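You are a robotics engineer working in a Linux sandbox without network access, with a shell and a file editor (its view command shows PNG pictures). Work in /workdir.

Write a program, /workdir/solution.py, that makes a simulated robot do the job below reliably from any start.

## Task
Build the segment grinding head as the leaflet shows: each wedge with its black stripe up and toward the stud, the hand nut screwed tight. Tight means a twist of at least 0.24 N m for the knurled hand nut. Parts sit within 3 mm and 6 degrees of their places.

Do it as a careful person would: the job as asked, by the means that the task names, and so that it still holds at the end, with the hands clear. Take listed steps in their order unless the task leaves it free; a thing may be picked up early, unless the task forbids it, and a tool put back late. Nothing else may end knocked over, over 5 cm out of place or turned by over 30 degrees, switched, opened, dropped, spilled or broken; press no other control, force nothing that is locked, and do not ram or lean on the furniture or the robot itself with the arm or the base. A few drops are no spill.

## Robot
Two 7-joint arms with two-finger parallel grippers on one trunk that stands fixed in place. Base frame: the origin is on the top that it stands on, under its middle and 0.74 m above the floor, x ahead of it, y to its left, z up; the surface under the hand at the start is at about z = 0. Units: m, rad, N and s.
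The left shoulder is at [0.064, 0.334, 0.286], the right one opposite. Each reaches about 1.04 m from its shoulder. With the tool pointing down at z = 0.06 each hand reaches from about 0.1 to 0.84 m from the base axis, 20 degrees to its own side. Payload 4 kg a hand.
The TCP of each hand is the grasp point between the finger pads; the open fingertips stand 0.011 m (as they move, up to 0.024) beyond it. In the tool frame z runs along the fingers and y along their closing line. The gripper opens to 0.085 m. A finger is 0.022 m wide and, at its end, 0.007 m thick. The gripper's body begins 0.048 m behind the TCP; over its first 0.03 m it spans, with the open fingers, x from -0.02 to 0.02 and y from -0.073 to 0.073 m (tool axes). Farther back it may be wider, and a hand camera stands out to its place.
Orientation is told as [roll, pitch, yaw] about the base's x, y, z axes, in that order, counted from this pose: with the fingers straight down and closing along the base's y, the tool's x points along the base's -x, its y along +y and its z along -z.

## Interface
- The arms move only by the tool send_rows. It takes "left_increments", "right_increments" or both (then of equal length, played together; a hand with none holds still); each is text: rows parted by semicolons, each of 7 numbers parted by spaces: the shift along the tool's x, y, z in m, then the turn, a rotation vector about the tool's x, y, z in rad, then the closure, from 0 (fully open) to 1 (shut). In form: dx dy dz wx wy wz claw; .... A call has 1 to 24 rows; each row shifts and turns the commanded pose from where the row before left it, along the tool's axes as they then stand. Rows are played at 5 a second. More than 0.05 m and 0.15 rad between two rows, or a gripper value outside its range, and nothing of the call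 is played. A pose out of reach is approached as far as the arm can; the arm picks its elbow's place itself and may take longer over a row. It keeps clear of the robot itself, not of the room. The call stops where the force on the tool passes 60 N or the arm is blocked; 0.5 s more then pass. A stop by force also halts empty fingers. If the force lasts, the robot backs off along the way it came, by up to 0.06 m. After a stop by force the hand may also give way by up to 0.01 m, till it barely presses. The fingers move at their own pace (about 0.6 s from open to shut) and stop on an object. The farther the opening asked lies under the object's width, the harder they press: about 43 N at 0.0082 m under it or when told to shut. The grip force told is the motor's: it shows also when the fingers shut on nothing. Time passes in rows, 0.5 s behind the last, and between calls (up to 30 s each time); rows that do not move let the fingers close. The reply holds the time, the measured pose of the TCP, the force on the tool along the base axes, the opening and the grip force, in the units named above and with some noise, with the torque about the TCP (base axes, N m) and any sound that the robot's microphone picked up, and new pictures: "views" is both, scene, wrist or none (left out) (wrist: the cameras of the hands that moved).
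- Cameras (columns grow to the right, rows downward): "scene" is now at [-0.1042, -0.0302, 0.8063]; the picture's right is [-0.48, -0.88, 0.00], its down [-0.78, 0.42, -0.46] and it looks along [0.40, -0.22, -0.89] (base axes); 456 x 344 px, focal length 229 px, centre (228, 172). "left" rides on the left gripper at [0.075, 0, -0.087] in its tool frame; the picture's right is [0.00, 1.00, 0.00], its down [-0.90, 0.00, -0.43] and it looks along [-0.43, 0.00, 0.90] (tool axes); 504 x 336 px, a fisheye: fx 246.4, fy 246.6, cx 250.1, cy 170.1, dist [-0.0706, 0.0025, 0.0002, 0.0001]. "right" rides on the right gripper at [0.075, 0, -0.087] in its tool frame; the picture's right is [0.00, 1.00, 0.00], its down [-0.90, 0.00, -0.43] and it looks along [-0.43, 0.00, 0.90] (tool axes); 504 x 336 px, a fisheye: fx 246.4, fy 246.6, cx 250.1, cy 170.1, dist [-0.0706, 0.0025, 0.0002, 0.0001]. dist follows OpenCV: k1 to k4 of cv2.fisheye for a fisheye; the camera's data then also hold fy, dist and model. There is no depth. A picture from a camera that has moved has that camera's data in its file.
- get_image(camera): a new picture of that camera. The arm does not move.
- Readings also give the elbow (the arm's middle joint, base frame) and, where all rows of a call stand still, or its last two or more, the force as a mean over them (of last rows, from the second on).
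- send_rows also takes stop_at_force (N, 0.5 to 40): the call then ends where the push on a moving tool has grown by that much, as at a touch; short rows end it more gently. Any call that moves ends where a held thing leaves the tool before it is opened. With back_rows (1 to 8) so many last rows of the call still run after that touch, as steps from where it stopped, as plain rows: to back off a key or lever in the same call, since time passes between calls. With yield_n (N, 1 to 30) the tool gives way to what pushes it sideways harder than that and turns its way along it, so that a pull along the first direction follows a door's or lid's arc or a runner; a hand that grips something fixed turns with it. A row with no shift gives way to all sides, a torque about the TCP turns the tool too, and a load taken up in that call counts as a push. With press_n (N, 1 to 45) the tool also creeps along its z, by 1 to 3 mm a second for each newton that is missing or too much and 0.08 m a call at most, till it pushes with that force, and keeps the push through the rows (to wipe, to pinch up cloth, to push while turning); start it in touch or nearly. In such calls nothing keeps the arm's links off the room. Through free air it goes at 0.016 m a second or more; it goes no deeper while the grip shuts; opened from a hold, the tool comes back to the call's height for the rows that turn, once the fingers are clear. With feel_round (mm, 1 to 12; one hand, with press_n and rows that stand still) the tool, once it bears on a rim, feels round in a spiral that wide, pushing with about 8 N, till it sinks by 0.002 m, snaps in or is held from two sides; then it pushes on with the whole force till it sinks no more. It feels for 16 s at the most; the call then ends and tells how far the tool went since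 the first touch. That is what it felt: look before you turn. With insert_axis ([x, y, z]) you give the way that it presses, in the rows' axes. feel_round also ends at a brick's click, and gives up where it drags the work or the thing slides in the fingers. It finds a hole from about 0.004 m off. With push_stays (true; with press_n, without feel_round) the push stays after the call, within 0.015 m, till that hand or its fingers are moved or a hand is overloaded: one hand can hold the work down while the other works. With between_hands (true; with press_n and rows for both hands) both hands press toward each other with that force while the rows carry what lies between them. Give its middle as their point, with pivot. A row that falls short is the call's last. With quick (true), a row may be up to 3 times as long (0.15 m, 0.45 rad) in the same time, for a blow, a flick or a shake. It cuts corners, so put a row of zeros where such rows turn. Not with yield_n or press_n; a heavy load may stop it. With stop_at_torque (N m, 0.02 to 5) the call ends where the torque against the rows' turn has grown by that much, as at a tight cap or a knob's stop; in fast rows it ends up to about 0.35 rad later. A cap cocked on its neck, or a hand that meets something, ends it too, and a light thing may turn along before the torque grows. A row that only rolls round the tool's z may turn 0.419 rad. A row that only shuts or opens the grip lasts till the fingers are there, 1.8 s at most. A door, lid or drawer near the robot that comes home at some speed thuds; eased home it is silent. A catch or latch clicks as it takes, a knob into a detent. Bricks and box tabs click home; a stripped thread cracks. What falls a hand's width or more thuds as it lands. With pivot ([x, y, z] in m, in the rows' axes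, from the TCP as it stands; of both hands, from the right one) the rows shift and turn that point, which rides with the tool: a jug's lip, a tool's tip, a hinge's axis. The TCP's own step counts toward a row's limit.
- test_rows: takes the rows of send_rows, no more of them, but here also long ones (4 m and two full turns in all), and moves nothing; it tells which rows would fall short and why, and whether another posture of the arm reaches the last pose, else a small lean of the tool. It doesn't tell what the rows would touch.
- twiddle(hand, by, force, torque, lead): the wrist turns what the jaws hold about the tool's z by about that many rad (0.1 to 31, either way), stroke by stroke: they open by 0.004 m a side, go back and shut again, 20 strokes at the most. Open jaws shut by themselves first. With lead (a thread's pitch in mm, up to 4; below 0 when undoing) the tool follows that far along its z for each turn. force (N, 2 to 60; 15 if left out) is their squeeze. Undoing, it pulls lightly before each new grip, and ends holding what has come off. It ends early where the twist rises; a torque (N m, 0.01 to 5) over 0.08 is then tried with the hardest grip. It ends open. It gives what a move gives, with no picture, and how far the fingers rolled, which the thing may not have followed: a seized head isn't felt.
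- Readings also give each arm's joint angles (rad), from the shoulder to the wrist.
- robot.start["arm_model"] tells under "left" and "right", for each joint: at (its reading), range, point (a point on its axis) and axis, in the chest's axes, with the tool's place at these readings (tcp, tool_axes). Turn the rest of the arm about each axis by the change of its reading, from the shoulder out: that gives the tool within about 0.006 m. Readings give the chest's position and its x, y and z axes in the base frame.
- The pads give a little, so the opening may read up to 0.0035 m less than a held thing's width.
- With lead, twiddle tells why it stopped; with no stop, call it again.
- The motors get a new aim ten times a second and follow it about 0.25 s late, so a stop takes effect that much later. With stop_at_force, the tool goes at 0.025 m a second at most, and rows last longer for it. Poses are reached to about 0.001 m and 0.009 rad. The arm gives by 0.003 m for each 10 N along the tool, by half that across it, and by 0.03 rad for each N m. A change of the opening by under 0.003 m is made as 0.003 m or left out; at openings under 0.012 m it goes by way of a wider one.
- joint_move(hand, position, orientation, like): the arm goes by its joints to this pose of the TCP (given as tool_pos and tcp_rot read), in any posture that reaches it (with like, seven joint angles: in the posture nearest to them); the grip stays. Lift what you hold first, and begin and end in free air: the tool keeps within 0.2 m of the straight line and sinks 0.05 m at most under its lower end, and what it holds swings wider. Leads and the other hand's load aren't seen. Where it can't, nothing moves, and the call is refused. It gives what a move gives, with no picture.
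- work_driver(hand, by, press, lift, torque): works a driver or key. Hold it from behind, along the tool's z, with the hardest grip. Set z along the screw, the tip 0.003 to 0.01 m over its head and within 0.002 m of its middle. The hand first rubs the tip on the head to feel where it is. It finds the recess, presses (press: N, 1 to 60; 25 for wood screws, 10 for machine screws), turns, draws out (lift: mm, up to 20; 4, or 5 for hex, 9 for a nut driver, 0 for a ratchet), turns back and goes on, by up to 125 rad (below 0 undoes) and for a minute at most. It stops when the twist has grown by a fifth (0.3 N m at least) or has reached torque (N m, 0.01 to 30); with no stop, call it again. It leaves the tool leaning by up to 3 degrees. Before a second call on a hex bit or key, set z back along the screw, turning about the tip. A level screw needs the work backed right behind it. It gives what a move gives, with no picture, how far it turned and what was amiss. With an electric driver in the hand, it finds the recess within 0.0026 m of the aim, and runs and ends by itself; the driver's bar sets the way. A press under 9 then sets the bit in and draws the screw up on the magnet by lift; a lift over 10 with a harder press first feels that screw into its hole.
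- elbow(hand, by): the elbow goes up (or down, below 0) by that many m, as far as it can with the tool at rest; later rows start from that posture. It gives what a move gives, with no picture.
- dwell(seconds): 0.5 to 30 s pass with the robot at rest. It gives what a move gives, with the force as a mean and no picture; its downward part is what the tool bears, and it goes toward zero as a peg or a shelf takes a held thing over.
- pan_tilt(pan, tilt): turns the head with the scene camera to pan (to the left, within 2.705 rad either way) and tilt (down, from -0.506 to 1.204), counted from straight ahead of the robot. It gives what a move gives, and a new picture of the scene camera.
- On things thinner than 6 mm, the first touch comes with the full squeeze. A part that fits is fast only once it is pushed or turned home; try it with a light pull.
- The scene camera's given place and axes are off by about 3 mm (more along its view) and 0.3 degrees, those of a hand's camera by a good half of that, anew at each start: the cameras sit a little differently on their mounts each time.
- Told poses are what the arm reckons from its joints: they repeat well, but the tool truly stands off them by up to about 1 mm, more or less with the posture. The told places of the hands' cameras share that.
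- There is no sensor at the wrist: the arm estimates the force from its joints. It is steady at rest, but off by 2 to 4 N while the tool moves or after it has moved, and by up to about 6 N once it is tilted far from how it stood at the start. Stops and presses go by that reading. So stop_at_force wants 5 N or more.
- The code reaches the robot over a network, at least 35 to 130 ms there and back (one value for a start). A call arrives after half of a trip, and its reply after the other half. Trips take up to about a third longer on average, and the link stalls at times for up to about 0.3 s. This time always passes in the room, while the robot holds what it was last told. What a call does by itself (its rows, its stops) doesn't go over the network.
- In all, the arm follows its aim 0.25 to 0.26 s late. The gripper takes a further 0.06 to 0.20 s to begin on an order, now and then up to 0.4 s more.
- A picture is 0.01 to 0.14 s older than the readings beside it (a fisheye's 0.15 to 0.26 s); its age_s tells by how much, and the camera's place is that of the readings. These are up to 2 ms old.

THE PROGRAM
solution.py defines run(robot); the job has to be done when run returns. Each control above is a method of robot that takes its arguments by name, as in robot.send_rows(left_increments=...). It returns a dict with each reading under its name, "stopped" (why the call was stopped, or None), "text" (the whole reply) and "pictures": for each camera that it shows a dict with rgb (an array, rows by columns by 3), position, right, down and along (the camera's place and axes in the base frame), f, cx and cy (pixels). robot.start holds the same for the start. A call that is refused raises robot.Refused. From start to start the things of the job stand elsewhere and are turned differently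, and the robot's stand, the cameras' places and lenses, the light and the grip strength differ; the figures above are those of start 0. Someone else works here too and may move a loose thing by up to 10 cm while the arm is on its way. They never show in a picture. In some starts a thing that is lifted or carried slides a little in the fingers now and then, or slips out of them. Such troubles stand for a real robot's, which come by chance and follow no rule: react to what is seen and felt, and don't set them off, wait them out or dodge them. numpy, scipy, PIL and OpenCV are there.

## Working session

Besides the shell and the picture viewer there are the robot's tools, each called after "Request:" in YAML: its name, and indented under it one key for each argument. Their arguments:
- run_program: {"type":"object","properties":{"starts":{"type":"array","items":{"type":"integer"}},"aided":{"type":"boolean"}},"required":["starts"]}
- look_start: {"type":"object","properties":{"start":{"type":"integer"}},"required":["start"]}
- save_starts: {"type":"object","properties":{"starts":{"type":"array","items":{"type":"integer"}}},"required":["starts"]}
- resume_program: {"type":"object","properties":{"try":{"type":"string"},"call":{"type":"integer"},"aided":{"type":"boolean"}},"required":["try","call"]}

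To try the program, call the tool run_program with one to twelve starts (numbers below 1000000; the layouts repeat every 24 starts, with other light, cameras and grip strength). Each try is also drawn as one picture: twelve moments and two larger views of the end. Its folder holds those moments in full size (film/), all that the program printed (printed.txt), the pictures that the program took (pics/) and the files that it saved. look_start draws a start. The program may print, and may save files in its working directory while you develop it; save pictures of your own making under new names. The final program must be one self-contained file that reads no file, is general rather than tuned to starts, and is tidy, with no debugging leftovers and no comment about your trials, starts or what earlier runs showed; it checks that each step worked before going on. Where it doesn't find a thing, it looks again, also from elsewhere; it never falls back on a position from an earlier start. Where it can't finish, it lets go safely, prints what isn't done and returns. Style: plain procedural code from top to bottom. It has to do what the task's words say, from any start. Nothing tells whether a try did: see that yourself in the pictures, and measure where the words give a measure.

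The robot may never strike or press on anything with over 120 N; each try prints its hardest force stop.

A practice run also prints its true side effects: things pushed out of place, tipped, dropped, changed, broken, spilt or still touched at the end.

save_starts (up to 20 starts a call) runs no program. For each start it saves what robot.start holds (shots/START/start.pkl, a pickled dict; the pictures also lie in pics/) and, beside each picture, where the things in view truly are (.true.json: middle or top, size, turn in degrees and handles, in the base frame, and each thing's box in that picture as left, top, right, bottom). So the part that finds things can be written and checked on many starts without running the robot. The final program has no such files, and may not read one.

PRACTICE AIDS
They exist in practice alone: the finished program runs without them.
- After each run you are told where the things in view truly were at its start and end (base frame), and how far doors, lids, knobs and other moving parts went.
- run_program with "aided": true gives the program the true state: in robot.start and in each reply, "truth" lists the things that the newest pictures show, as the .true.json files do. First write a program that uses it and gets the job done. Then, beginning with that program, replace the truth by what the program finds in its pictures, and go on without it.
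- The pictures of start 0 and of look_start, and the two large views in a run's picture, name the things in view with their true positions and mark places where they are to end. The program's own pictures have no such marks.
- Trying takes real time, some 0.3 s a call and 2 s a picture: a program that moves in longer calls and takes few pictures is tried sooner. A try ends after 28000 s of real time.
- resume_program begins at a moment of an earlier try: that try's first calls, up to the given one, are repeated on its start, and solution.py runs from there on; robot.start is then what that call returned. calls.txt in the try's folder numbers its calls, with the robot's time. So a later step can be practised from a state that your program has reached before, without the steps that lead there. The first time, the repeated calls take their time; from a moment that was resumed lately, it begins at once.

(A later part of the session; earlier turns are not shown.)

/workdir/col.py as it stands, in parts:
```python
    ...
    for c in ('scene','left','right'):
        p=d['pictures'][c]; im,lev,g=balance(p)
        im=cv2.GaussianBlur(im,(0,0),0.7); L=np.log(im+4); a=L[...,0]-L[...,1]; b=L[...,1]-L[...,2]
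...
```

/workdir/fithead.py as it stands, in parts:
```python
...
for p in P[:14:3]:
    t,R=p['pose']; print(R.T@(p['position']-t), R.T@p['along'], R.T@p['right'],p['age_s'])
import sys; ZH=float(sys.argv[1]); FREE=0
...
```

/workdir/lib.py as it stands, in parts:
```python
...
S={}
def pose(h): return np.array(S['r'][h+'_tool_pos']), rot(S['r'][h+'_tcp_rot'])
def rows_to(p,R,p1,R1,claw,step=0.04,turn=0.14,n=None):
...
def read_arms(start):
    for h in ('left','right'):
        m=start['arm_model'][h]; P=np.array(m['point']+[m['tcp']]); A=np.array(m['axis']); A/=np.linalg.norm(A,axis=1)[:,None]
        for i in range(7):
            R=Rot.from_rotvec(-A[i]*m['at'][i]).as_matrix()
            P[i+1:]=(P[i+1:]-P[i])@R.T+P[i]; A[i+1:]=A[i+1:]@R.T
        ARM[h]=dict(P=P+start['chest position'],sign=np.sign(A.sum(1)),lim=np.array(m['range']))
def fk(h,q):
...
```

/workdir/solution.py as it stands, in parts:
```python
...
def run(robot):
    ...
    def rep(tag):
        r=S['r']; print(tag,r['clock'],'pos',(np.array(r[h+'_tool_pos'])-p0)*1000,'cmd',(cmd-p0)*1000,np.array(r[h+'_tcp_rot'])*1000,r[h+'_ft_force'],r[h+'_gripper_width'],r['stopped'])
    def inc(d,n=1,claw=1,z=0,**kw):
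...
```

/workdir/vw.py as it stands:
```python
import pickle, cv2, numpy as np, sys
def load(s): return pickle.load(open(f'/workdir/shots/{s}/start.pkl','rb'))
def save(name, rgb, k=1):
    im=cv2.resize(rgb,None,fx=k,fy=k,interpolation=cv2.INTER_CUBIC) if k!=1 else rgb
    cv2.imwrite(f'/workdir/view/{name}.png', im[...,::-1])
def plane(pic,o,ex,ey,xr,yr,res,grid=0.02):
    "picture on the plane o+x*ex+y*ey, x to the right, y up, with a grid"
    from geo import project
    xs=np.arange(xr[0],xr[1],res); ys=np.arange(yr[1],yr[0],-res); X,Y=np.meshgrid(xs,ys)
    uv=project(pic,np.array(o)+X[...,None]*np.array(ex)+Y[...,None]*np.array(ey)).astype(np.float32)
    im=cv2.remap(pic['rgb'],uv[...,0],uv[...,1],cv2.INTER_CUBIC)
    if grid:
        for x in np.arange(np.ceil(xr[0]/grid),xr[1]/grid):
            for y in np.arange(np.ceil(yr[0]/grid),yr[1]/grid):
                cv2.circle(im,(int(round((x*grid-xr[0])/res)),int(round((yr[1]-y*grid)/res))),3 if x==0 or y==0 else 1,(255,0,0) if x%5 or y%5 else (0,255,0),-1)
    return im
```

View /workdir/view/a.png

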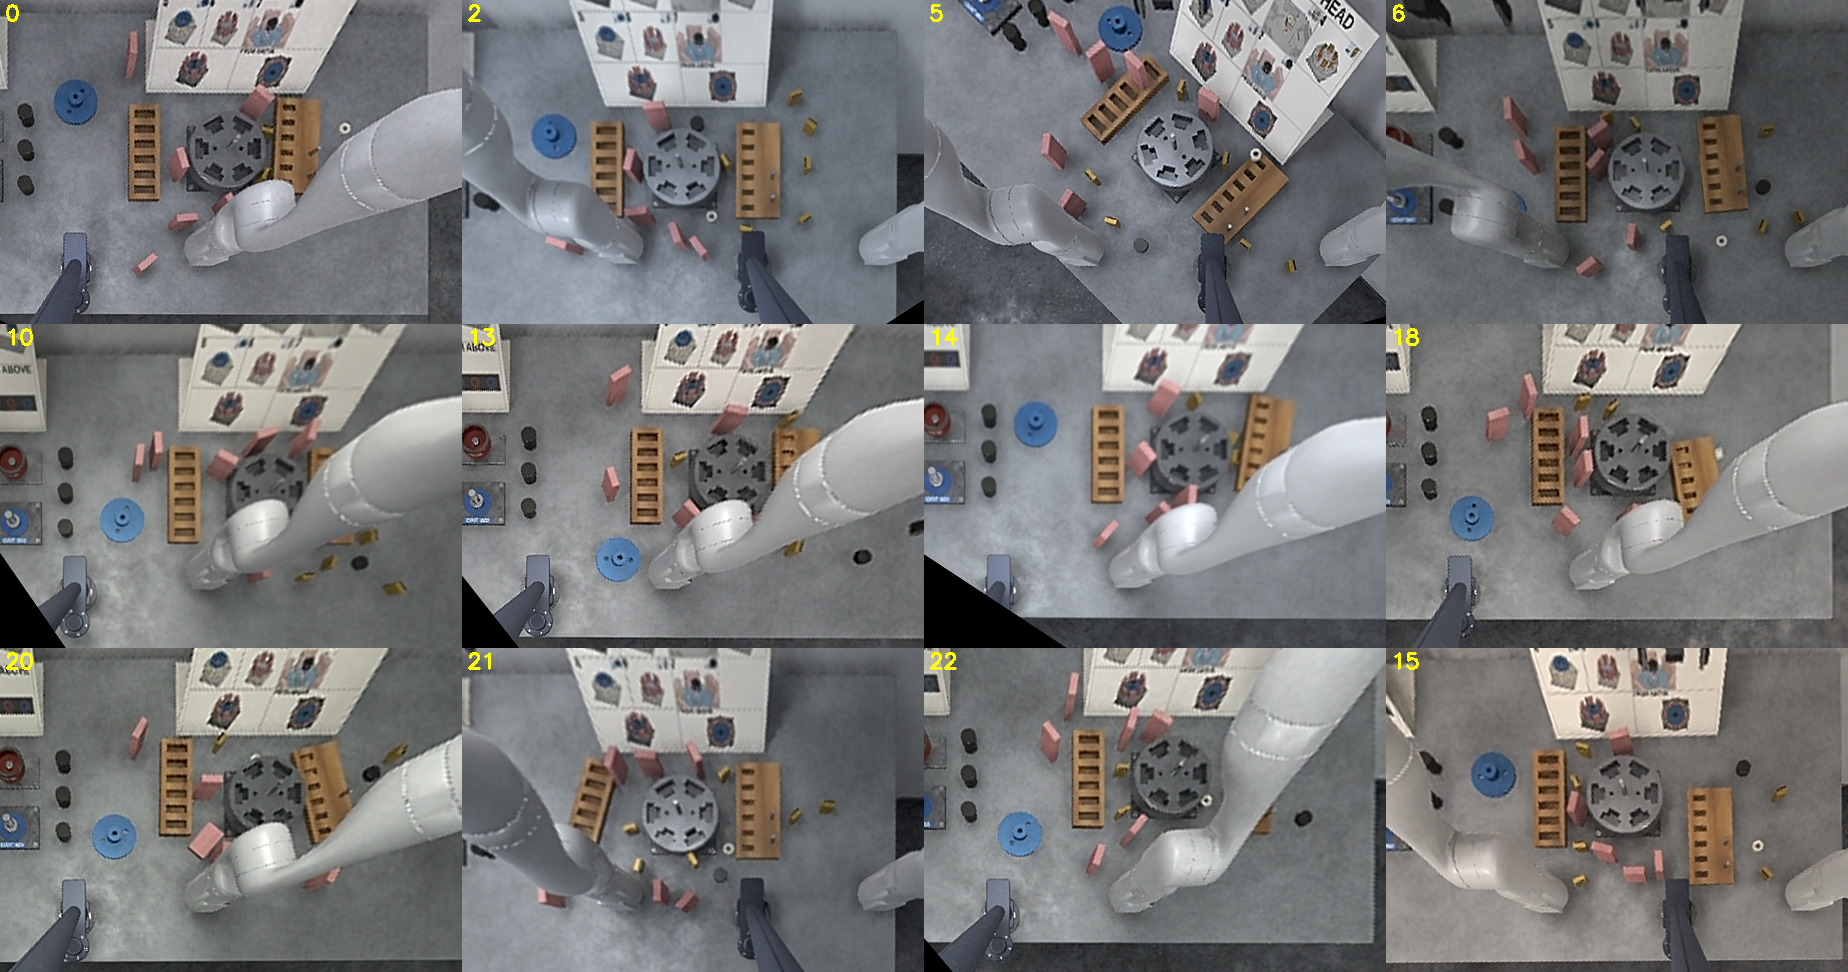

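```bash
mkdir -p /workdir/src; cd /workdir/src; cat > a_base.py <<'E'
"""Builds the segment grinding head: pins, sleeve, wedges, clamp disc, segments, hand nut.

Poses are 4 x 4 matrices in the base frame. The bench frame has its origin under the head's
stud, x toward the leaflet and y to the left. Lengths are in metres, angles in radians.
"""
import cv2
import numpy as np
from scipy import ndimage
from scipy.optimize import least_squares
from scipy.spatial import ConvexHull
from scipy.spatial.transform import Rotation

HANDS = ("left", "right")
OPEN = 0.085
DOWN = np.diag([-1.0, 1.0, -1.0])
UP = np.array([0.0, 0.0, 1.0])
LENS = np.array([0.075, 0.0, -0.087])

HEAD_TOP = 0.055
HEAD_RADIUS = 0.094
SLOT_OUTER, SLOT_MIDDLE, SLOT_INNER = 0.0818, 0.0631, 0.0482
SEGMENT_SLOT, WEDGE_SLOT = 0.0255, 0.0155
HOLE_PITCH, HOLE_RADIUS = 0.032, 0.0052
STUD_TOP, STUD_RADIUS = 0.105, 0.006

LINK = {}     # the robot and its newest readings
ARMS = {}     # per hand: kinematics, commanded pose, asked opening, held part
CAMERAS = {}  # per camera: white balance, mount correction, rays
WORLD = {}    # bench frame, racks, parts, kept pictures


# ---------------------------------------------------------------- geometry

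def turn(axis, angle):
    """Rotation matrices about a coordinate axis (0, 1 or 2)."""
    angle = np.asarray(angle, float)
    i, j = (axis + 1) % 3, (axis + 2) % 3
    R = np.zeros(angle.shape + (3, 3))
    R[..., axis, axis] = 1
    R[..., i, i] = R[..., j, j] = np.cos(angle)
    R[..., j, i] = np.sin(angle)
    R[..., i, j] = -np.sin(angle)
    return R


def spin(vector):
    """Rotation matrices of rotation vectors."""
    vector = np.asarray(vector, float)
    return Rotation.from_rotvec(vector.reshape(-1, 3)).as_matrix().reshape(vector.shape + (3,))


def pose(p=(0, 0, 0), R=np.eye(3)):
    p, R = np.asarray(p, float), np.asarray(R, float)
    T = np.zeros(np.broadcast_shapes(p.shape[:-1], R.shape[:-2]) + (4, 4))
    T[..., :3, :3], T[..., :3, 3], T[..., 3, 3] = R, p, 1
    return T


def inverse(T):
    R = np.swapaxes(T[..., :3, :3], -1, -2)
    return pose(-(R @ T[..., :3, 3:])[..., 0], R)


def carry(T, points):
    return np.asarray(points) @ np.swapaxes(T[..., :3, :3], -1, -2) + T[..., None, :3, 3]


def shifted(T, by):
    return pose(T[..., :3, 3] + by, T[..., :3, :3])


def difference(A, B):
    """Distance and angle between two poses."""
    cosine = ((A[..., :3, :3] * B[..., :3, :3]).sum((-1, -2)) - 1) / 2
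    return norm(A[..., :3, 3] - B[..., :3, 3]), np.arccos(np.clip(cosine, -1, 1))


def norm(v):
    return np.sqrt((np.asarray(v) ** 2).sum(-1))


def wrap(angle):
    return (angle + np.pi) % (2 * np.pi) - np.pi


def lean_of(axis):
    """Rotation vector of the shortest turn from straight up to an axis."""
    side = np.cross(UP, axis)
    return side / max(norm(side), 1e-9) * np.arctan2(norm(side), axis[2])


def grid(*axes):
    return np.stack(np.meshgrid(*axes, indexing="ij"), -1).reshape(-1, len(axes)).astype(float)


def box(T, size):
    return T, np.array(size) / 2, 0.0


def cylinder(T, radius, height):
    return T, np.array([0, 0, height / 2]), radius


def rod(a, b, radius):
    """A cylinder round the line from a to b that also covers both ends."""
    length = norm(b - a)
    return cylinder(pose((a + b) / 2, spin(lean_of((b - a) / length))), radius, length + 1.7 * radius)


def distance(solid, points):
    """Signed distance of points from a box or a cylinder."""
    T, half, radius = solid
    d = np.abs((points - T[:3, 3]) @ T[:3, :3]) - half
    flat = np.hypot(np.maximum(d[..., 0], 0), np.maximum(d[..., 1], 0)) - radius
    flat += np.minimum(np.maximum(d[..., 0], d[..., 1]), 0)
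    return np.hypot(np.maximum(flat, 0), np.maximum(d[..., 2], 0)) + np.minimum(np.maximum(flat, d[..., 2]), 0)


def ray_range(solid, origin, rays):
    """How far each ray runs to a solid; inf where it misses."""
    T, half, radius = solid
    o, d = (origin - T[:3, 3]) @ T[:3, :3], rays @ T[:3, :3] + 1e-9
    a, b = (-half - o) / d, (half - o) / d
    near, far = np.minimum(a, b), np.maximum(a, b)
    if radius:
        square = d[..., 0] ** 2 + d[..., 1] ** 2
        middle = -(d[..., :2] @ o[:2]) / square
        root = middle ** 2 - (o[:2] @ o[:2] - radius ** 2) / square
        chord = np.sign(root) * np.sqrt(np.abs(root))
        near[..., :2], far[..., :2] = (middle - chord)[..., None], (middle + chord)[..., None]
    near, far = near.max(-1), far.min(-1)
    return np.where((near < far) & (near > 0), near, np.inf)


def clearance(centres, radii, solids):
    """Least gap between each set of balls and the solids, counted up to 0.05."""
    gap = np.full(centres.shape[:-1], 0.05)
    radii = np.broadcast_to(radii, gap.shape)
    for solid in solids:
        T, half, radius = solid
        extent = np.abs(T[:3, :3]) @ (half + [radius, radius, 0]) + 0.05 + radii.max()
        near = np.abs(centres[..., 2] - T[2, 3]) < extent[2]
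        near &= np.abs(centres[..., 1] - T[1, 3]) < extent[1]
        near &= np.abs(centres[..., 0] - T[0, 3]) < extent[0]
        gap[near] = np.minimum(gap[near], distance(solid, centres[near]) - radii[near])
    return gap.min(-1)


# ---------------------------------------------------------------- the robot's body

def read_arm(hand, start):
    """Takes the arm's joints back to zero, where its axes are z, y, z, y, z, y, z."""
    model = start["arm_model"][hand]
    points, axes = np.array(model["point"] + [model["tcp"]]), np.array(model["axis"])
    for i, angle in enumerate(model["at"]):
        R = spin(-axes[i] / norm(axes[i]) * angle)
        points[i + 1:] = (points[i + 1:] - points[i]) @ R.T + points[i]
        axes[i + 1:] = axes[i + 1:] @ R.T
    points += start["chest position"]
    ARMS[hand] = {"points": points, "signs": np.sign(axes.sum(1)), "limits": np.array(model["range"]),
                  "shoulder": np.array([*points[0, :2], points[1, 2]]),
                  "aim": tool(hand), "opening": OPEN, "part": None}


def tool(hand):
    R = Rotation.from_euler("xyz", LINK["now"][hand + "_tcp_rot"]).as_matrix() @ DOWN
    return pose(LINK["now"][hand + "_tool_pos"], R)


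def joints(hand):
    return np.array(LINK["now"][hand + "_joint angles"])


def width(hand):
    return LINK["now"][hand + "_gripper_width"]


def other(hand):
    return HANDS[hand == "left"]


def forward(hand, q):
    """The joints' places and the tool's pose."""
    arm = ARMS[hand]
    q = q * arm["signs"]
    R, places = np.eye(3), [np.broadcast_to(arm["points"][0], q.shape[:-1] + (3,))]
    for i, link in enumerate(np.diff(arm["points"], axis=0)):
        R = R @ turn(1 if i % 2 else 2, q[..., i])
        places.append(places[-1] + R @ link)
    return np.stack(places, -2), pose(places[-1], R * [-1, -1, 1])


def zyz(R, flip):
    """Angles about z, y and z that make R; of the two sets, flip (1 or -1) picks one."""
    return (np.arctan2(flip * R[..., 1, 2], flip * R[..., 0, 2]), flip * np.arccos(np.clip(R[..., 2, 2], -1, 1)),
            np.arctan2(flip * R[..., 2, 1], -flip * R[..., 2, 0]))


def toward(direction):
    return turn(2, np.arctan2(direction[..., 1], direction[..., 0])) @ turn(1, np.arccos(direction[..., 2]))


def backward(hand, T, swivel):
    """Joint angles for tool poses, with the elbow swung out by swivel."""
    arm = ARMS[hand]
    upper, lower, last = np.diff(arm["points"][1::2, 2])
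    wrist = T[..., :3, 3] - last * T[..., :3, 2] - arm["shoulder"]
    for _ in range(2):
        reach = norm(wrist)
        bend = np.arccos(np.clip((reach ** 2 - upper ** 2 - lower ** 2) / (2 * upper * lower), -1, 1))
        lift = np.arctan2(lower * np.sin(bend), upper + lower * np.cos(bend))
        A = toward(wrist / reach[..., None]) @ turn(2, swivel) @ turn(1, -lift)
        B = np.swapaxes(A @ turn(1, bend), -1, -2) @ (T[..., :3, :3] * [-1, -1, 1])
        angles = *zyz(A, np.where(A[..., 2, 0] < 0, 1, -1)), bend, *zyz(B, np.where(B[..., 0, 2] > 0, 1, -1))
        q = np.stack(np.broadcast_arrays(*angles), -1) * arm["signs"]
        wrist = wrist + T[..., :3, 3] - forward(hand, q)[1][..., :3, 3]
    return q


def swivel_of(hand, q):
    places = forward(hand, q)[0] - ARMS[hand]["shoulder"]
    elbow = places[3] @ toward(places[5] / norm(places[5]))
    return np.arctan2(-elbow[1], -elbow[0])


def within_limits(hand, q, margin=0.08):
    low, high = ARMS[hand]["limits"].T
    inside = ((q > low + margin * np.array([1, 1, 1, 4, 1, 1, 1])) & (q < high - margin * np.array([1, 1, 1, 0.5, 1, 1, 2])))
    return inside.all(-1)


def tip_length(opening):
    """How far the fingertips stand beyond the TCP; they swing on an arc."""
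    return np.sqrt(0.0571 ** 2 - (opening / 2 - 0.005) ** 2) - 0.0326


def hand_balls(opening):
    """The gripper, its camera and the wrist as balls (x, y, z, radius) in the tool frame."""
    side, tip, shut = opening / 2, tip_length(opening), OPEN - opening
    knuckle = np.array([0.063 - 0.1 * shut, -0.086 + 0.33 * shut])
    heel = np.array([side + 0.024, tip - 0.055])
    finger = [grid([-0.0075, 0, 0.0075], [side + 0.0037], tip - np.arange(0.004, 0.04, 0.0077), [0.004]),
              grid([-0.011, 0.011], [side, side + 0.0075], [tip], [0]),
              grid([-0.008, 0.008], [side + 0.009], [tip - 0.045], [0.009]),
              grid([-0.009, 0.009], [side / 2 + 0.011], [tip / 2 - 0.063], [0.012])]
    finger += [grid([-0.008, 0.008], *(heel + t * (knuckle - heel))[:, None], [0.011]) for t in (0, 0.5, 1)]
    finger += [[[0, 0.016, -0.067, 0.02], [0, 0.028, -0.09, 0.022], [-0.042, 0.008, -0.093, 0.017],
                [-0.042, 0.008, -0.11, 0.017], [0.083, 0.009, -0.098, 0.021], [0.06, 0.022, -0.152, 0.027]]]
    finger = np.vstack(finger)
    body = grid([0], [0], [-0.13, -0.165, -0.2, -0.24, -0.28], [0.047])
    return np.vstack([finger, finger * [1, -1, 1, 1], [[0.055, 0, -0.112, 0.014]], body])


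def arm_solids(hand):
    """The arm as it stands, from the shoulder to the fingertips."""
    places, T = forward(hand, joints(hand))
    return [rod(places[1], places[3], 0.06), rod(places[3], places[5], 0.055), rod(places[5], places[7], 0.045),
            box(T @ pose([0.022, 0, -0.075]), [0.16, 0.15, 0.2])]


def trunk_solids():
    """The parts of the robot that never move: the arms' pedestals and the camera post."""
    solids = [cylinder(pose([0, 0, 0.03]), 0.05, 0.06), box(pose([-0.04, 0, 0.065]), [0.18, 0.066, 0.035]),
              box(pose([-0.065, 0, 0.45], turn(1, -0.15)), [0.06, 0.04, 0.78])]
    for hand in HANDS:
        shoulder = ARMS[hand]["shoulder"]
        solids += [cylinder(pose(shoulder * [1, 1, 0.5]), 0.05, shoulder[2]), cylinder(pose(shoulder), 0.066, 0.11)]
    return solids


def arm_gap(hand, q, solids):
    """Least gap of the arm's links from the solids, and of its hand from its upper arm."""
    places, T = forward(hand, q)
    share = np.linspace(0, 1, 5)[:, None]
    shoulder, elbow, wrist = (places[..., i:i + 1, :] for i in (1, 3, 5))
    links = np.concatenate([(shoulder + share * (elbow - shoulder))[..., 2:, :],
                            (elbow + share * (wrist - elbow))[..., 1:, :]], -2)
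    gap = clearance(links, np.array([0.05, 0.055, 0.07, 0.06, 0.05, 0.05, 0.06]), solids)
    balls = hand_balls(OPEN)
    balls = balls[balls[:, 3] > 0.02]
    centres, upper = carry(T, balls[:, :3]) - shoulder, elbow - shoulder
    along = np.clip((centres * upper).sum(-1) / (upper ** 2).sum(-1), 0, 1)
    return np.minimum(gap, (norm(centres - along[..., None] * upper) - balls[:, 3] - 0.055).min(-1))
E
cat > b_move.py <<'E'


# ---------------------------------------------------------------- what stands in the room

def bench_solids():
    """The wall, the leaflets, the head, the racks and the neighbouring job's things."""
    bench = WORLD["bench"]
    solids = [box(bench @ pose([0.89, 0, 0.5]), [1, 4, 3]),
              box(bench @ pose([0, 1.0, 0.03]), [0.5, 1.0, 0.06]),
              box(bench @ pose([0, 1.04, 0.06]), [0.5, 0.92, 0.12]),
              box(bench @ pose([0, 0, 0.005]), [0.17, 0.17, 0.012]),
              cylinder(bench @ pose([0, 0, HEAD_TOP / 2]), HEAD_RADIUS, HEAD_TOP),
              cylinder(bench @ pose([0, 0, STUD_TOP / 2]), STUD_RADIUS, STUD_TOP)]
    for x, y, wide in ((0.182, 0, 0.43), (0.1, 0.85, 0.54)):
        solids.append(box(bench @ pose([x, y, 0], turn(1, 0.57)) @ pose([0.1, 0, 0.155]), [0.2, wide, 0.31]))
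    return solids + [box(rack["pose"], rack["size"]) for rack in WORLD["racks"]]


def part_solids(leave_out=()):
    lying = [part for part in WORLD["parts"] if part["pose"] is not None and not any(part is p for p in leave_out)]
    return [solid for part in lying for solid in solids_of(part["kind"], part["pose"])]


def obstacles(hand, leave_out=()):
    table = box(pose([0, 0, -0.5]), [4, 4, 1])
    return [table] + trunk_solids() + bench_solids() + part_solids(leave_out) + arm_solids(other(hand))


def load_balls(hand):
    """The hand and what it holds, as balls in the tool frame."""
    arm = ARMS[hand]
    balls = hand_balls(OPEN if arm["part"] is None else width(hand))
    if arm["part"] is None:
        return np.vstack([balls, hand_balls(arm["opening"])])
    corners = carry(arm["grip"], skin_of(arm["part"]["kind"]))
    return np.vstack([balls, np.c_[corners, np.full(len(corners), 0.003)]])


def hand_gap(T, balls, solids):
    return clearance(carry(T, balls[:, :3]), balls[:, 3], solids)


# ---------------------------------------------------------------- moving

def note(reply, hand):
    """Keeps a reply's readings. Tells whether the hand got where it was sent."""
    LINK["now"] = reply
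    off, turned = difference(ARMS[hand]["aim"], tool(hand))
    arrived = reply["stopped"] is None and off < 0.003 and turned < 0.02
    if reply["stopped"] is not None or "as far as the arm can" in reply["text"]:
        ARMS[hand]["aim"] = tool(hand)
    return arrived


def rows_for(hand, poses):
    steps = inverse(np.concatenate([ARMS[hand]["aim"][None], poses[:-1]])) @ poses
    rows = np.c_[steps[:, :3, 3], Rotation.from_matrix(steps[:, :3, :3]).as_rotvec(),
                 np.full(len(poses), np.clip(1 - ARMS[hand]["opening"] / OPEN, 0, 1))]
    return {hand + "_increments": "; ".join(" ".join(f"{v:.6f}" for v in row) for row in rows)}


def line(A, B, step=0.04):
    """Poses on the straight way from A to B, without A."""
    off, turned = difference(A, B)
    count = int(max(off / step, turned / 0.13)) + 1
    share = np.arange(1, count + 1)[:, None] / count
    vector = Rotation.from_matrix(A[:3, :3].T @ B[:3, :3]).as_rotvec()
    return pose(A[:3, 3] + share * (B[:3, 3] - A[:3, 3]), A[:3, :3] @ spin(share * vector))


def in_reach(hand, poses):
    """Asks the robot whether it can follow these poses from where it stands."""
    some = poses[np.unique(np.linspace(0, len(poses) - 1, 24).round().astype(int))]
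    try:
        return LINK["robot"].test_rows(**rows_for(hand, some))["text"].startswith("every row is in reach")
    except LINK["robot"].Refused:
        return False


def follow(hand, poses, **options):
    for first in range(0, len(poses), 24):
        rows = rows_for(hand, poses[first:first + 24])
        ARMS[hand]["aim"] = poses[first:first + 24][-1]
        reply = LINK["robot"].send_rows(**rows, **options)
        arrived = note(reply, hand)
        if reply["stopped"] is not None or "as far as the arm can" in reply["text"]:
            return False
    return arrived


def move(hand, T, step=0.04, **options):
    return follow(hand, line(ARMS[hand]["aim"], T, step), **options)


def rest(hand, rows=1):
    follow(hand, np.array([ARMS[hand]["aim"]] * rows))


def set_opening(hand, opening):
    ARMS[hand]["opening"] = opening
    rest(hand)


def swing_joints(hand, T, q):
    angles = Rotation.from_matrix(T[:3, :3] @ DOWN).as_euler("xyz")
    try:
        reply = LINK["robot"].joint_move(hand=hand, position=T[:3, 3].tolist(), orientation=angles.tolist(), like=q.tolist())
    except LINK["robot"].Refused:
        return False
    ARMS[hand]["aim"] = T
    return note(reply, hand)


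def polar(hand, T):
    """A tool pose seen from the arm's pedestal: bearing, radius, height, lean (2) and roll."""
    x, y = T[:2, 3] - ARMS[hand]["shoulder"][:2]
    R = turn(2, -np.arctan2(y, x)) @ T[:3, :3] @ DOWN
    lean = lean_of(R[:, 2])
    rolled = spin(-lean) @ R
    return np.array([np.arctan2(y, x), np.hypot(x, y), T[2, 3], *lean[:2], np.arctan2(rolled[1, 0], rolled[0, 0])])


def from_polar(hand, values):
    bearing, radius, height, lean_x, lean_y, roll = np.moveaxis(values, -1, 0)
    foot = ARMS[hand]["shoulder"]
    p = np.stack([foot[0] + radius * np.cos(bearing), foot[1] + radius * np.sin(bearing), height], -1)
    return pose(p, turn(2, bearing) @ spin(np.stack([lean_x, lean_y, 0 * roll], -1)) @ turn(2, roll) @ DOWN)


def winding(hand, q):
    """How far the wrist is wound up, counted like the roll of polar."""
    q = q * ARMS[hand]["signs"]
    return -(q[..., 4] + q[..., 6])


def path_is_free(gaps):
    """A way may begin and end near things, but has to keep well off them in between."""
    share = np.linspace(0, 1, gaps.shape[-1])
    ends = np.minimum(gaps[..., :1] + 0.1 * share, gaps[..., -1:] + 0.1 * (1 - share)) - 0.002
    return (gaps >= np.minimum(ends, 0.025)).all(-1)


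def arcs(hand, T, q):
    """Free ways to a pose that curve round the arm's pedestal, the shortest first."""
    now = joints(hand)
    a, b = polar(hand, ARMS[hand]["aim"]), polar(hand, T)
    wound = winding(hand, q) - winding(hand, now)
    b[5] = a[5] + wound + wrap(b[5] - a[5] - wound)
    share = np.linspace(0, 1, 41)[:, None]
    swivel = swivel_of(hand, now) + share[:, 0] * (swivel_of(hand, q) - swivel_of(hand, now))
    balls, solids = load_balls(hand), obstacles(hand)
    bulges = grid([0, 0.07, -0.07, 0.15, -0.15], [0, 0.04, 0.09, 0.16, 0.25])
    for out, up in bulges[np.argsort(norm(bulges * [1.5, 1]))]:
        values = a + share * (b - a) + np.sin(np.pi * share) ** 0.7 * [0, out, up, 0, 0, 0]
        poses = from_polar(hand, values)
        angles = backward(hand, poses, swivel)
        bend = angles[3:-3, 3]
        if bend.max() > 2.52 or bend.min() < 0.2 or values[:, 1].min() < 0.05:
            continue
        if path_is_free(hand_gap(poses, balls, solids)) and path_is_free(arm_gap(hand, angles, solids)):
            off, turned = difference(poses[:-1], poses[1:])
            rows = np.r_[0, np.cumsum(np.maximum(off / 0.045, turned / 0.135) + 1e-6)]
            at = np.linspace(0, rows[-1], int(rows[-1]) + 2)[1:]
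            yield from_polar(hand, np.stack([np.interp(at, rows, column) for column in values.T], -1))


def joint_way(hand, T, q):
    """Goes to a posture by the joints, straight or by way of one other posture."""
    now, balls, solids = joints(hand), load_balls(hand), obstacles(hand)
    share = np.linspace(0, 1, 16)[:, None]
    detours = np.random.default_rng(0).normal(size=(150, 7)) * np.linspace(0, 1, 150)[:, None] * [0.7, 0.5, 0.5, 0.7, 0.4, 0.6, 0]
    for detour in detours:
        via = (now + q) / 2 + detour
        angles = np.vstack([now + share * (via - now), via + share[1:] * (q - via)])
        if not within_limits(hand, via, 0):
            continue
        if path_is_free(hand_gap(forward(hand, angles)[1], balls, solids)) and path_is_free(arm_gap(hand, angles, solids)):
            if np.abs(q - now).max() < 1 and not detour.any() or swing_joints(hand, forward(hand, via)[1], via):
                return swing_joints(hand, T, q)
    return False


def travel(hand, T, q):
    """Takes the hand through free air to the pose T, in about the posture q."""
    for tried, poses in enumerate(arcs(hand, T, q)):
        if in_reach(hand, poses):
            follow(hand, poses)
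            break
        if tried == 2:
            break
    now = joints(hand)
    off, turned = difference(tool(hand), T)
    if off < 0.004 and turned < 0.03:
        if abs(swivel_of(hand, now) - swivel_of(hand, q)) < 0.35 and np.abs(now - q)[4:].max() < 0.9:
            return True
    return joint_way(hand, T, q)


SWIVELS = np.array([0, 0.3, -0.3, 0.6, -0.6, 0.95, -0.95])


def posture_for(hand, T, solids):
    """For tool poses in runs (runs x steps): the posture at each run's first pose, and its cost."""
    q = backward(hand, T[:, None], SWIVELS[:, None])
    fine = within_limits(hand, q).all(-1) & (np.abs(q[..., 5]).min(-1) > 0.15)
    fine &= np.abs(q[..., 4:] - q[..., :1, 4:]).max((-1, -2)) < 1.2
    if fine.any():
        fine[fine] = arm_gap(hand, q[fine], solids).min(-1) > 0.008
    strain = np.clip(0.45 - np.abs(q[..., 5]), 0, 1) * 3 + np.clip(q[..., 3] - 2.4, 0, 1) * 6 + np.clip(0.7 - q[..., 3], 0, 1) * 2
    cost = np.where(fine, np.abs(SWIVELS) + strain.max(-1), np.inf)
    best = cost.argmin(1)
    return q[np.arange(len(T)), best, 0], cost.min(1)


def effort(hand, T, q):
    """About how many seconds it takes to get to these poses and postures."""
    off = norm(T[..., :3, 3] - tool(hand)[:3, 3])
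    return 4 * off + 1.4 * np.abs(q - joints(hand))[..., 4:].max(-1)


def go_to_best(hand, poses, costs, gap=0.02, limit=np.inf):
    """Goes to the cheapest of these poses that is free and in reach."""
    balls, solids = load_balls(hand), obstacles(hand)
    order = np.argsort(costs)
    order = order[costs[order] < limit]
    for first in range(0, len(order), 250):
        some = order[first:first + 250]
        some = some[hand_gap(poses[some], balls, solids) > gap]
        if len(some):
            q, strain = posture_for(hand, poses[some, None], solids)
            total = costs[some] + strain + 0.1 * effort(hand, poses[some], q)
            for i in np.argsort(total)[:3]:
                if np.isfinite(total[i]) and travel(hand, poses[some[i]], q[i]):
                    return True
    return False


def park(hand):
    """Takes an arm up and aside, out of the other's way."""
    side = np.sign(ARMS[hand]["shoulder"][1])
    now = polar(hand, tool(hand))
    if side * now[0] > 1.45 and now[2] > 0.28 and now[1] < 0.42:
        return
    values = grid(side * np.array([1.6, 1.9, 2.2, 1.3]), [0.33], [0.36], [0], [0], np.arange(-3, 3.2, 0.5))
    go_to_best(hand, from_polar(hand, values), np.abs(side * values[:, 0] - 1.7), gap=0.04)


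def take_turn(hand):
    if LINK.get("busy") != hand:
        park(other(hand))
        LINK["busy"] = hand
E
cat > c_see.py <<'E'


# ---------------------------------------------------------------- pictures

def grey_of(rgb):
    """The colour that grey things have in a picture."""
    pixels = rgb[::3, ::3].reshape(-1, 3).astype(float)
    pixels = pixels[(pixels.sum(1) > 180) & (pixels.max(1) < 245)]
    shares = pixels / pixels.mean(1, keepdims=True)
    grey = np.median(shares, 0)
    for _ in range(3):
        off = np.abs(shares - grey).sum(1)
        grey = np.median(shares[off <= np.quantile(off, 0.5)], 0)
    return grey


def pixel_rays(raw):
    rows, columns = np.indices(raw["rgb"].shape[:2])
    x, y = (columns - raw["cx"]) / raw["f"], (rows - raw["cy"]) / raw.get("fy", raw["f"])
    radius = np.hypot(x, y) + 1e-9
    angle = np.arctan(radius)
    if raw.get("model") == "fisheye":
        for _ in range(12):
            angle = radius / np.polyval([*raw["dist"][::-1], 1], angle ** 2)
    return np.stack([x / radius * np.sin(angle), y / radius * np.sin(angle), np.cos(angle)], -1)


def develop(camera, raw):
    """A picture with its colours balanced and sorted, and with where the robot stood."""
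    if camera not in CAMERAS:
        CAMERAS[camera] = {"greys": [], "mount": np.eye(4), "rays": pixel_rays(raw), "calibrated": False}
    lens = CAMERAS[camera]
    if len(lens["greys"]) < 5:
        lens["greys"].append(grey_of(raw["rgb"]))
    rgb = (raw["rgb"] / np.median(lens["greys"], 0)).astype(np.float32)
    soft = cv2.GaussianBlur(rgb, (0, 0), 0.7)
    log = np.log(soft + 4)
    red, yellow, lit = log[..., 0] - log[..., 1], log[..., 1] - log[..., 2], soft.max(-1) > 22
    colours = {"pink": (red > 0.15) & (yellow < 0.5 * red) & (yellow > -0.5 * red),
               "wood": (red > 0.11) & (yellow > 0.7 * red) & (yellow < 2.3 * red),
               "brass": (yellow > 0.22) & (yellow > 2.4 * red) & (red > -0.12),
               "blue": (red < -0.18) & (yellow < -0.1)}
    axes = np.stack([raw["right"], raw["down"], raw["along"]], 1)
    view = {"camera": camera, "told": pose(raw["position"], Rotation.from_matrix(axes).as_matrix()), "rgb": soft,
            "colours": {name: mask & lit for name, mask in colours.items()},
            "focal": np.array([raw["f"], raw.get("fy", raw["f"])]), "centre": np.array([raw["cx"], raw["cy"]]),
            "dist": raw["dist"] if raw.get("model") == "fisheye" else None,
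            "arms": [s for hand in HANDS for s in arm_solids(hand)[:2 if hand == camera else 4]],
            "clear": np.ones(soft.shape[:2], bool)}
    if camera in HANDS:
        view["tool"] = tool(camera)
        view["clear"] = (lens["rays"][..., 2] > 0.56) & ~finger_mask(view, width(camera))
    return view


def camera_pose(view):
    return view["told"] @ CAMERAS[view["camera"]]["mount"]


def project(view, points, camera=None):
    camera = camera_pose(view) if camera is None else camera
    local = (points - camera[:3, 3]) @ camera[:3, :3]
    radius = np.hypot(local[..., 0], local[..., 1]) + 1e-12
    angle = np.arctan2(radius, local[..., 2])
    if view["dist"] is None:
        out = np.tan(np.minimum(angle, 1.5))
    else:
        out = angle * np.polyval([*view["dist"][::-1], 1], np.minimum(angle, 1.5) ** 2)
    return view["centre"] + view["focal"] * local[..., :2] * (out / radius)[..., None]


def sample(image, pixels, smooth=cv2.INTER_LINEAR):
    """An image's values at any array of pixel positions; zero outside it."""
    flat = pixels.reshape(-1, 2).astype(np.float32)
    padded = np.resize(flat, (-(-len(flat) // 1000), 1000, 2))
    values = cv2.remap(image.astype(np.float32, copy=False), padded, None, smooth)
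    return values.reshape((-1,) + image.shape[2:])[:len(flat)].reshape(pixels.shape[:-1] + image.shape[2:])


def paint(mask, pixels, value=1):
    hull = cv2.convexHull(np.clip(pixels * 16, -1e5, 1e5).round().astype(np.int32))
    cv2.fillConvexPoly(mask, hull, value, cv2.LINE_8, 4)


def finger_mask(view, opening):
    """The pixels that a hand's own gripper covers."""
    mask = np.zeros(view["rgb"].shape[:2], np.uint8)
    side, tip = opening / 2, tip_length(opening)
    finger = [grid([-0.012, 0.012], [side - 0.0005, side + 0.009], [tip + 0.001, tip - 0.02, tip - 0.04]),
              np.vstack([grid([-0.015, 0.015], [side, side + 0.014], [tip - 0.005]) * [0.5, 1, 1],
                         grid([-0.015, 0.015], [side - 0.001, side + 0.016], [tip - 0.038])]),
              np.vstack([grid([-0.021, 0.021], [side - 0.001, side + 0.018], [tip - 0.04]),
                         grid([-0.021, 0.021], [side + 0.036], [tip - 0.047]),
                         grid([-0.021, 0.021], [0.005, 0.04, 0.075], [-0.085])]),
              grid([-0.021, 0.021], [0, 0.015, 0.03], [-0.046, -0.09])]
    for corners in finger:
        for mirror in ([1, 1, 1], [1, -1, 1]):
            paint(mask, project(view, carry(view["tool"], corners * mirror)))
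    return cv2.dilate(mask, np.ones((5, 5), np.uint8)) > 0


def unhidden(view, points, solids, slack=0.004):
    """Which points lie in the picture with none of the solids in front of them."""
    origin = camera_pose(view)[:3, 3]
    ranges = norm(points - origin)
    seen = sample(view["clear"], project(view, points)) > 0.99
    rays = (points - origin) / ranges[..., None]
    for solid in solids:
        centre, size = solid[0][:3, 3] - origin, norm(solid[1] + [solid[2], solid[2], 0])
        near = seen & (rays @ centre > np.sqrt(max(centre @ centre - size ** 2, 0))) if norm(centre) > size else seen.copy()
        seen[near] = ray_range(solid, origin, rays[near]) > ranges[near] - slack
    return seen


def snap(camera):
    """A new picture, taken with the arm at rest."""
    if camera in HANDS:
        rest(camera)
    return develop(camera, LINK["robot"].get_image(camera=camera)["pictures"][camera])


def view_poses(target, ranges):
    """Tool poses that show a point in the free part of the hand's picture, and their lines of sight."""
    leans = np.vstack([[0, 0, 0]] + [lean * turn(2, np.arange(8) * np.pi / 4)[:, 0] for lean in (0.22, 0.45, 0.75)])
    R = (spin(leans)[:, None] @ turn(2, np.arange(18) * np.pi / 9) @ DOWN).reshape(-1, 3, 3)
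    sight = R @ [-np.sin(0.22), 0, np.cos(0.22)]
    poses = np.concatenate([pose(target - far * sight - R @ LENS, R) for far in ranges])
    return poses, np.tile(sight, (len(ranges), 1))


def look_at(hand, target, ranges, sight=-UP, gap=0.03, leave_out=(), limit=np.inf):
    """Takes a picture of a point, along about that line of sight. None if the hand can't."""
    take_turn(hand)
    poses, sights = view_poses(target, ranges)
    costs = 3 * np.arccos(np.clip(sights @ sight, -1, 1)) + np.repeat(0.3 * np.arange(len(ranges)), len(poses) // len(ranges))
    way = target - sights[:, None] * np.linspace(0.035, min(ranges), 14)[:, None]
    costs += 2.0 * (clearance(way, 0.0, obstacles(hand, leave_out)) < 0.008)
    return snap(hand) if go_to_best(hand, poses, costs, gap, limit) else None


def hands_for(point):
    """Both hands, the one that gets to a point more easily first."""
    def awkward(hand):
        return abs(norm(point[:2] - ARMS[hand]["shoulder"][:2]) - 0.36) - 0.1 * (hand == LINK.get("busy"))
    return sorted(HANDS, key=awkward)


def edge_offsets(view, pixels, normals, reach, least=3.0):
    """Along each normal: how far off the nearest strong change of colour lies, and whether there is one."""
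    steps = np.arange(-reach - 0.75, reach + 0.8, 0.25)
    profile = sample(view["rgb"], pixels[:, None] + steps[:, None] * normals[:, None], cv2.INTER_CUBIC)
    slope = norm(profile[:, 4:] - profile[:, :-4]) / np.sqrt(3)
    steps = steps[2:-2]
    before, peak, after = slope[:, :-2], slope[:, 1:-1], slope[:, 2:]
    merit = np.where((peak >= before) & (peak > after) & (peak > least), np.sqrt(peak), 0)
    merit *= np.exp(-0.5 * (steps[1:-1] / reach) ** 2)
    i, k = np.arange(len(pixels)), merit.argmax(1)
    bend = np.minimum(before[i, k] - 2 * peak[i, k] + after[i, k], -1e-6)
    return steps[k + 1] + np.clip(0.125 * (before[i, k] - after[i, k]) / bend, -0.25, 0.25), merit[i, k] > 0


def picture_normals(view, points, tangents):
    pixels = project(view, points)
    along = project(view, points + 1e-4 * tangents) - pixels
    along /= norm(along)[:, None] + 1e-12
    return pixels, np.c_[along[:, 1], -along[:, 0]]


# ---------------------------------------------------------------- finding the head

def circle(radius, count, centre=(0, 0, 0)):
    """Points on a level circle, with their tangents."""
    axes = turn(2, (np.arange(count) + 0.5) * 2 * np.pi / count)
    return centre + radius * axes[:, :, 0], axes[:, :, 1]


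def head_edges():
    """Points on the rims of the head, its pockets and its holes, with their tangents."""
    outline = np.array([[SLOT_INNER, -WEDGE_SLOT], [SLOT_MIDDLE, -WEDGE_SLOT], [SLOT_MIDDLE, -SEGMENT_SLOT],
                        [SLOT_OUTER, -SEGMENT_SLOT]])
    outline = np.c_[np.vstack([outline, outline[::-1] * [1, -1]]), np.full(8, HEAD_TOP)]
    edges = [circle(HEAD_RADIUS, 36, [0, 0, HEAD_TOP])]
    edges += [circle(HOLE_RADIUS, 10, [0, y, HEAD_TOP]) for y in (-HOLE_PITCH, HOLE_PITCH)]
    for a, b in zip(outline, np.roll(outline, -1, 0)):
        count = int(norm(b - a) / 0.006) + 1
        points = a + (b - a) * (np.arange(count)[:, None] + 0.8) / (count + 0.6)
        for R in turn(2, np.pi / 2 + np.arange(6) * np.pi / 3):
            edges.append((points @ R.T, np.tile(R @ (b - a) / norm(b - a), (count, 1))))
    return [np.vstack(column) for column in zip(*edges)]


def top_map(view, image, frame, half, cell, height):
    """An image as it lies on a level plane; rows run along the frame's x, columns along its y."""
    x, y = (np.arange(-round(h / cell), round(h / cell) + 1) * cell for h in half)
    points = carry(frame, grid(x, y, [height]))
    return sample(image, project(view, points).reshape(len(x), len(y), 2))


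def guess_benches(views):
    """Bench frames that would put the two wooden racks where the pictures show wood."""
    middle, cell, half = pose([0.3, 0, 0]), 0.01, (0.7, 1.2)
    wood = np.max([top_map(v, v["colours"]["wood"] & v["clear"], middle, half, cell, 0.015) for v in views], 0)
    wood = cv2.GaussianBlur(wood, (0, 0), 2)
    guesses = []
    for yaw in np.radians(np.arange(-80, 81, 4)):
        local = grid(*[np.arange(-35, 36) * cell] * 2, [0]) @ turn(2, yaw)
        racks = (np.abs(local[:, 0]) < 0.125) & (np.abs(np.abs(local[:, 1]) - 0.205) < 0.045)
        score = cv2.filter2D(wood, -1, (racks / racks.sum()).reshape(71, 71), borderType=cv2.BORDER_CONSTANT)
        for i, j in np.argwhere((score == ndimage.maximum_filter(score, 21)) & (score > 0.08)):
            guesses.append((score[i, j], middle @ pose([i * cell - half[0], j * cell - half[1], 0], turn(2, yaw))))
    kept = []
    for _, bench in sorted(guesses, key=lambda guess: -guess[0]):
        if all(difference(bench, known)[0] > 0.12 for known in kept):
            kept.append(bench)
    return kept


def match_head(view, bench):
    """The frame near bench at which the head's rims best meet the picture's edges, and how well (0 to 1)."""
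    cell, half = 0.001, 0.2
    grey = top_map(view, np.log(view["rgb"].mean(-1) + 20), bench, (half, half), cell, HEAD_TOP)
    slope = cv2.Sobel(grey, cv2.CV_32F, 0, 1) + 1j * cv2.Sobel(grey, cv2.CV_32F, 1, 0)
    field = slope ** 2 / (np.abs(slope) ** 2 + 0.1 ** 2)
    points, tangents = head_edges()
    best = (-1, bench)
    for yaw in np.radians(np.arange(-29, 30, 2)):
        R = turn(2, yaw)
        cells, along = np.round(points @ R.T / cell).astype(int) + 100, tangents @ R.T
        stamp = np.zeros((201, 201), complex)
        stamp[cells[:, 0], cells[:, 1]] = -(along[:, 0] + 1j * along[:, 1]) ** 2 / len(points)
        score = sum(cv2.matchTemplate(part(field).astype(np.float32), part(stamp).astype(np.float32), cv2.TM_CCORR)
                    for part in (np.real, np.imag))
        i, j = np.unravel_index(score.argmax(), score.shape)
        if score[i, j] > best[0]:
            best = (score[i, j], bench @ pose([(i + 100) * cell - half, (j + 100) * cell - half, 0], R))
    return best[1], best[0]
E
cat > ../build.sh <<'E'
#!/bin/bash
cd /workdir; cat src/[a-z]_*.py > main.py
E
chmod +x ../build.sh; cd ..; ./build.sh
cat > t1.py <<'E'
from vw import *
import main as M, time
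from main import *
np.set_printoptions(precision=3,suppress=True)
def init(d):
    for g in (LINK,ARMS,CAMERAS,WORLD): g.clear()
    LINK['now']=d
    for h in HANDS: read_arm(h,d)
    WORLD.update(racks=[],parts=[])
if __name__=='__main__':
  for s in range(24):
    d=load(s); init(d); t=time.time()
    views=[develop(c,p) for c,p in d['pictures'].items()]
    G=guess_benches(views); b,sc=match_head(views[0],G[0])
    f=lambda T:(T[:2,3],round(np.degrees(np.arctan2(T[1,0],T[0,0]))))
    print(s,len(G),*f(G[0]),*f(b),round(sc,2),round(time.time()-t,1))
E
python3 t1.py
```

```text
0 16 [ 0.31 -0.37] 0 [ 0.293 -0.373] -1 0.8 0.8
1 16 [ 0.36 -0.42] 0 [ 0.345 -0.422] -1 0.58 0.8
2 15 [0.26 0.18] 0 [0.25  0.173] -1 0.8 0.8
3 14 [ 0.35 -0.41] 0 [ 0.348 -0.43 ] -1 0.75 0.8
4 15 [ 0.35 -0.41] 0 [ 0.343 -0.418] 1 0.74 0.8
5 16 [0.32 0.07] -40 [0.297 0.095] -45 0.86 0.8
6 16 [0.27 0.08] 0 [0.24  0.071] 1 0.78 0.8
7 16 [ 0.31 -0.47] 0 [ 0.289 -0.466] 1 0.61 0.8
8 16 [ 0.38 -0.43] 4 [ 0.35 -0.42] 1 0.64 0.8
9 15 [ 0.34 -0.42] 0 [ 0.346 -0.427] 1 0.68 0.8
10 16 [ 0.25 -0.47] 0 [ 0.247 -0.479] 1 0.44 0.8
11 16 [ 0.36 -0.38] 0 [ 0.35  -0.379] -1 0.65 0.8
12 16 [ 0.36 -0.42] 0 [ 0.35  -0.428] -1 0.73 0.8
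13 16 [ 0.31 -0.47] 0 [ 0.296 -0.479] 1 0.62 0.5
14 16 [ 0.37 -0.48] 0 [ 0.351 -0.478] -1 0.64 0.5
15 16 [0.26 0.12] -12 [0.302 0.124] 1 0.79 0.5
16 15 [ 0.36 -0.48] 0 [ 0.35  -0.479] -1 0.64 0.5
17 15 [0.27 0.18] -4 [0.248 0.179] -1 0.81 0.5
18 15 [ 0.32 -0.42] -8 [ 0.346 -0.421] -1 0.72 0.5
19 16 [ 0.37 -0.41] 0 [ 0.35  -0.426] -1 0.65 0.5
20 15 [ 0.33 -0.46] 0 [ 0.3   -0.473] 1 0.62 0.5
21 18 [0.28 0.2 ] -4 [0.253 0.177] -1 0.7 0.5
22 15 [ 0.36 -0.44] -4 [ 0.35  -0.427] -1 0.7 0.5
23 16 [ 0.36 -0.42] 0 [ 0.347 -0.422] 1 0.75 0.5
```

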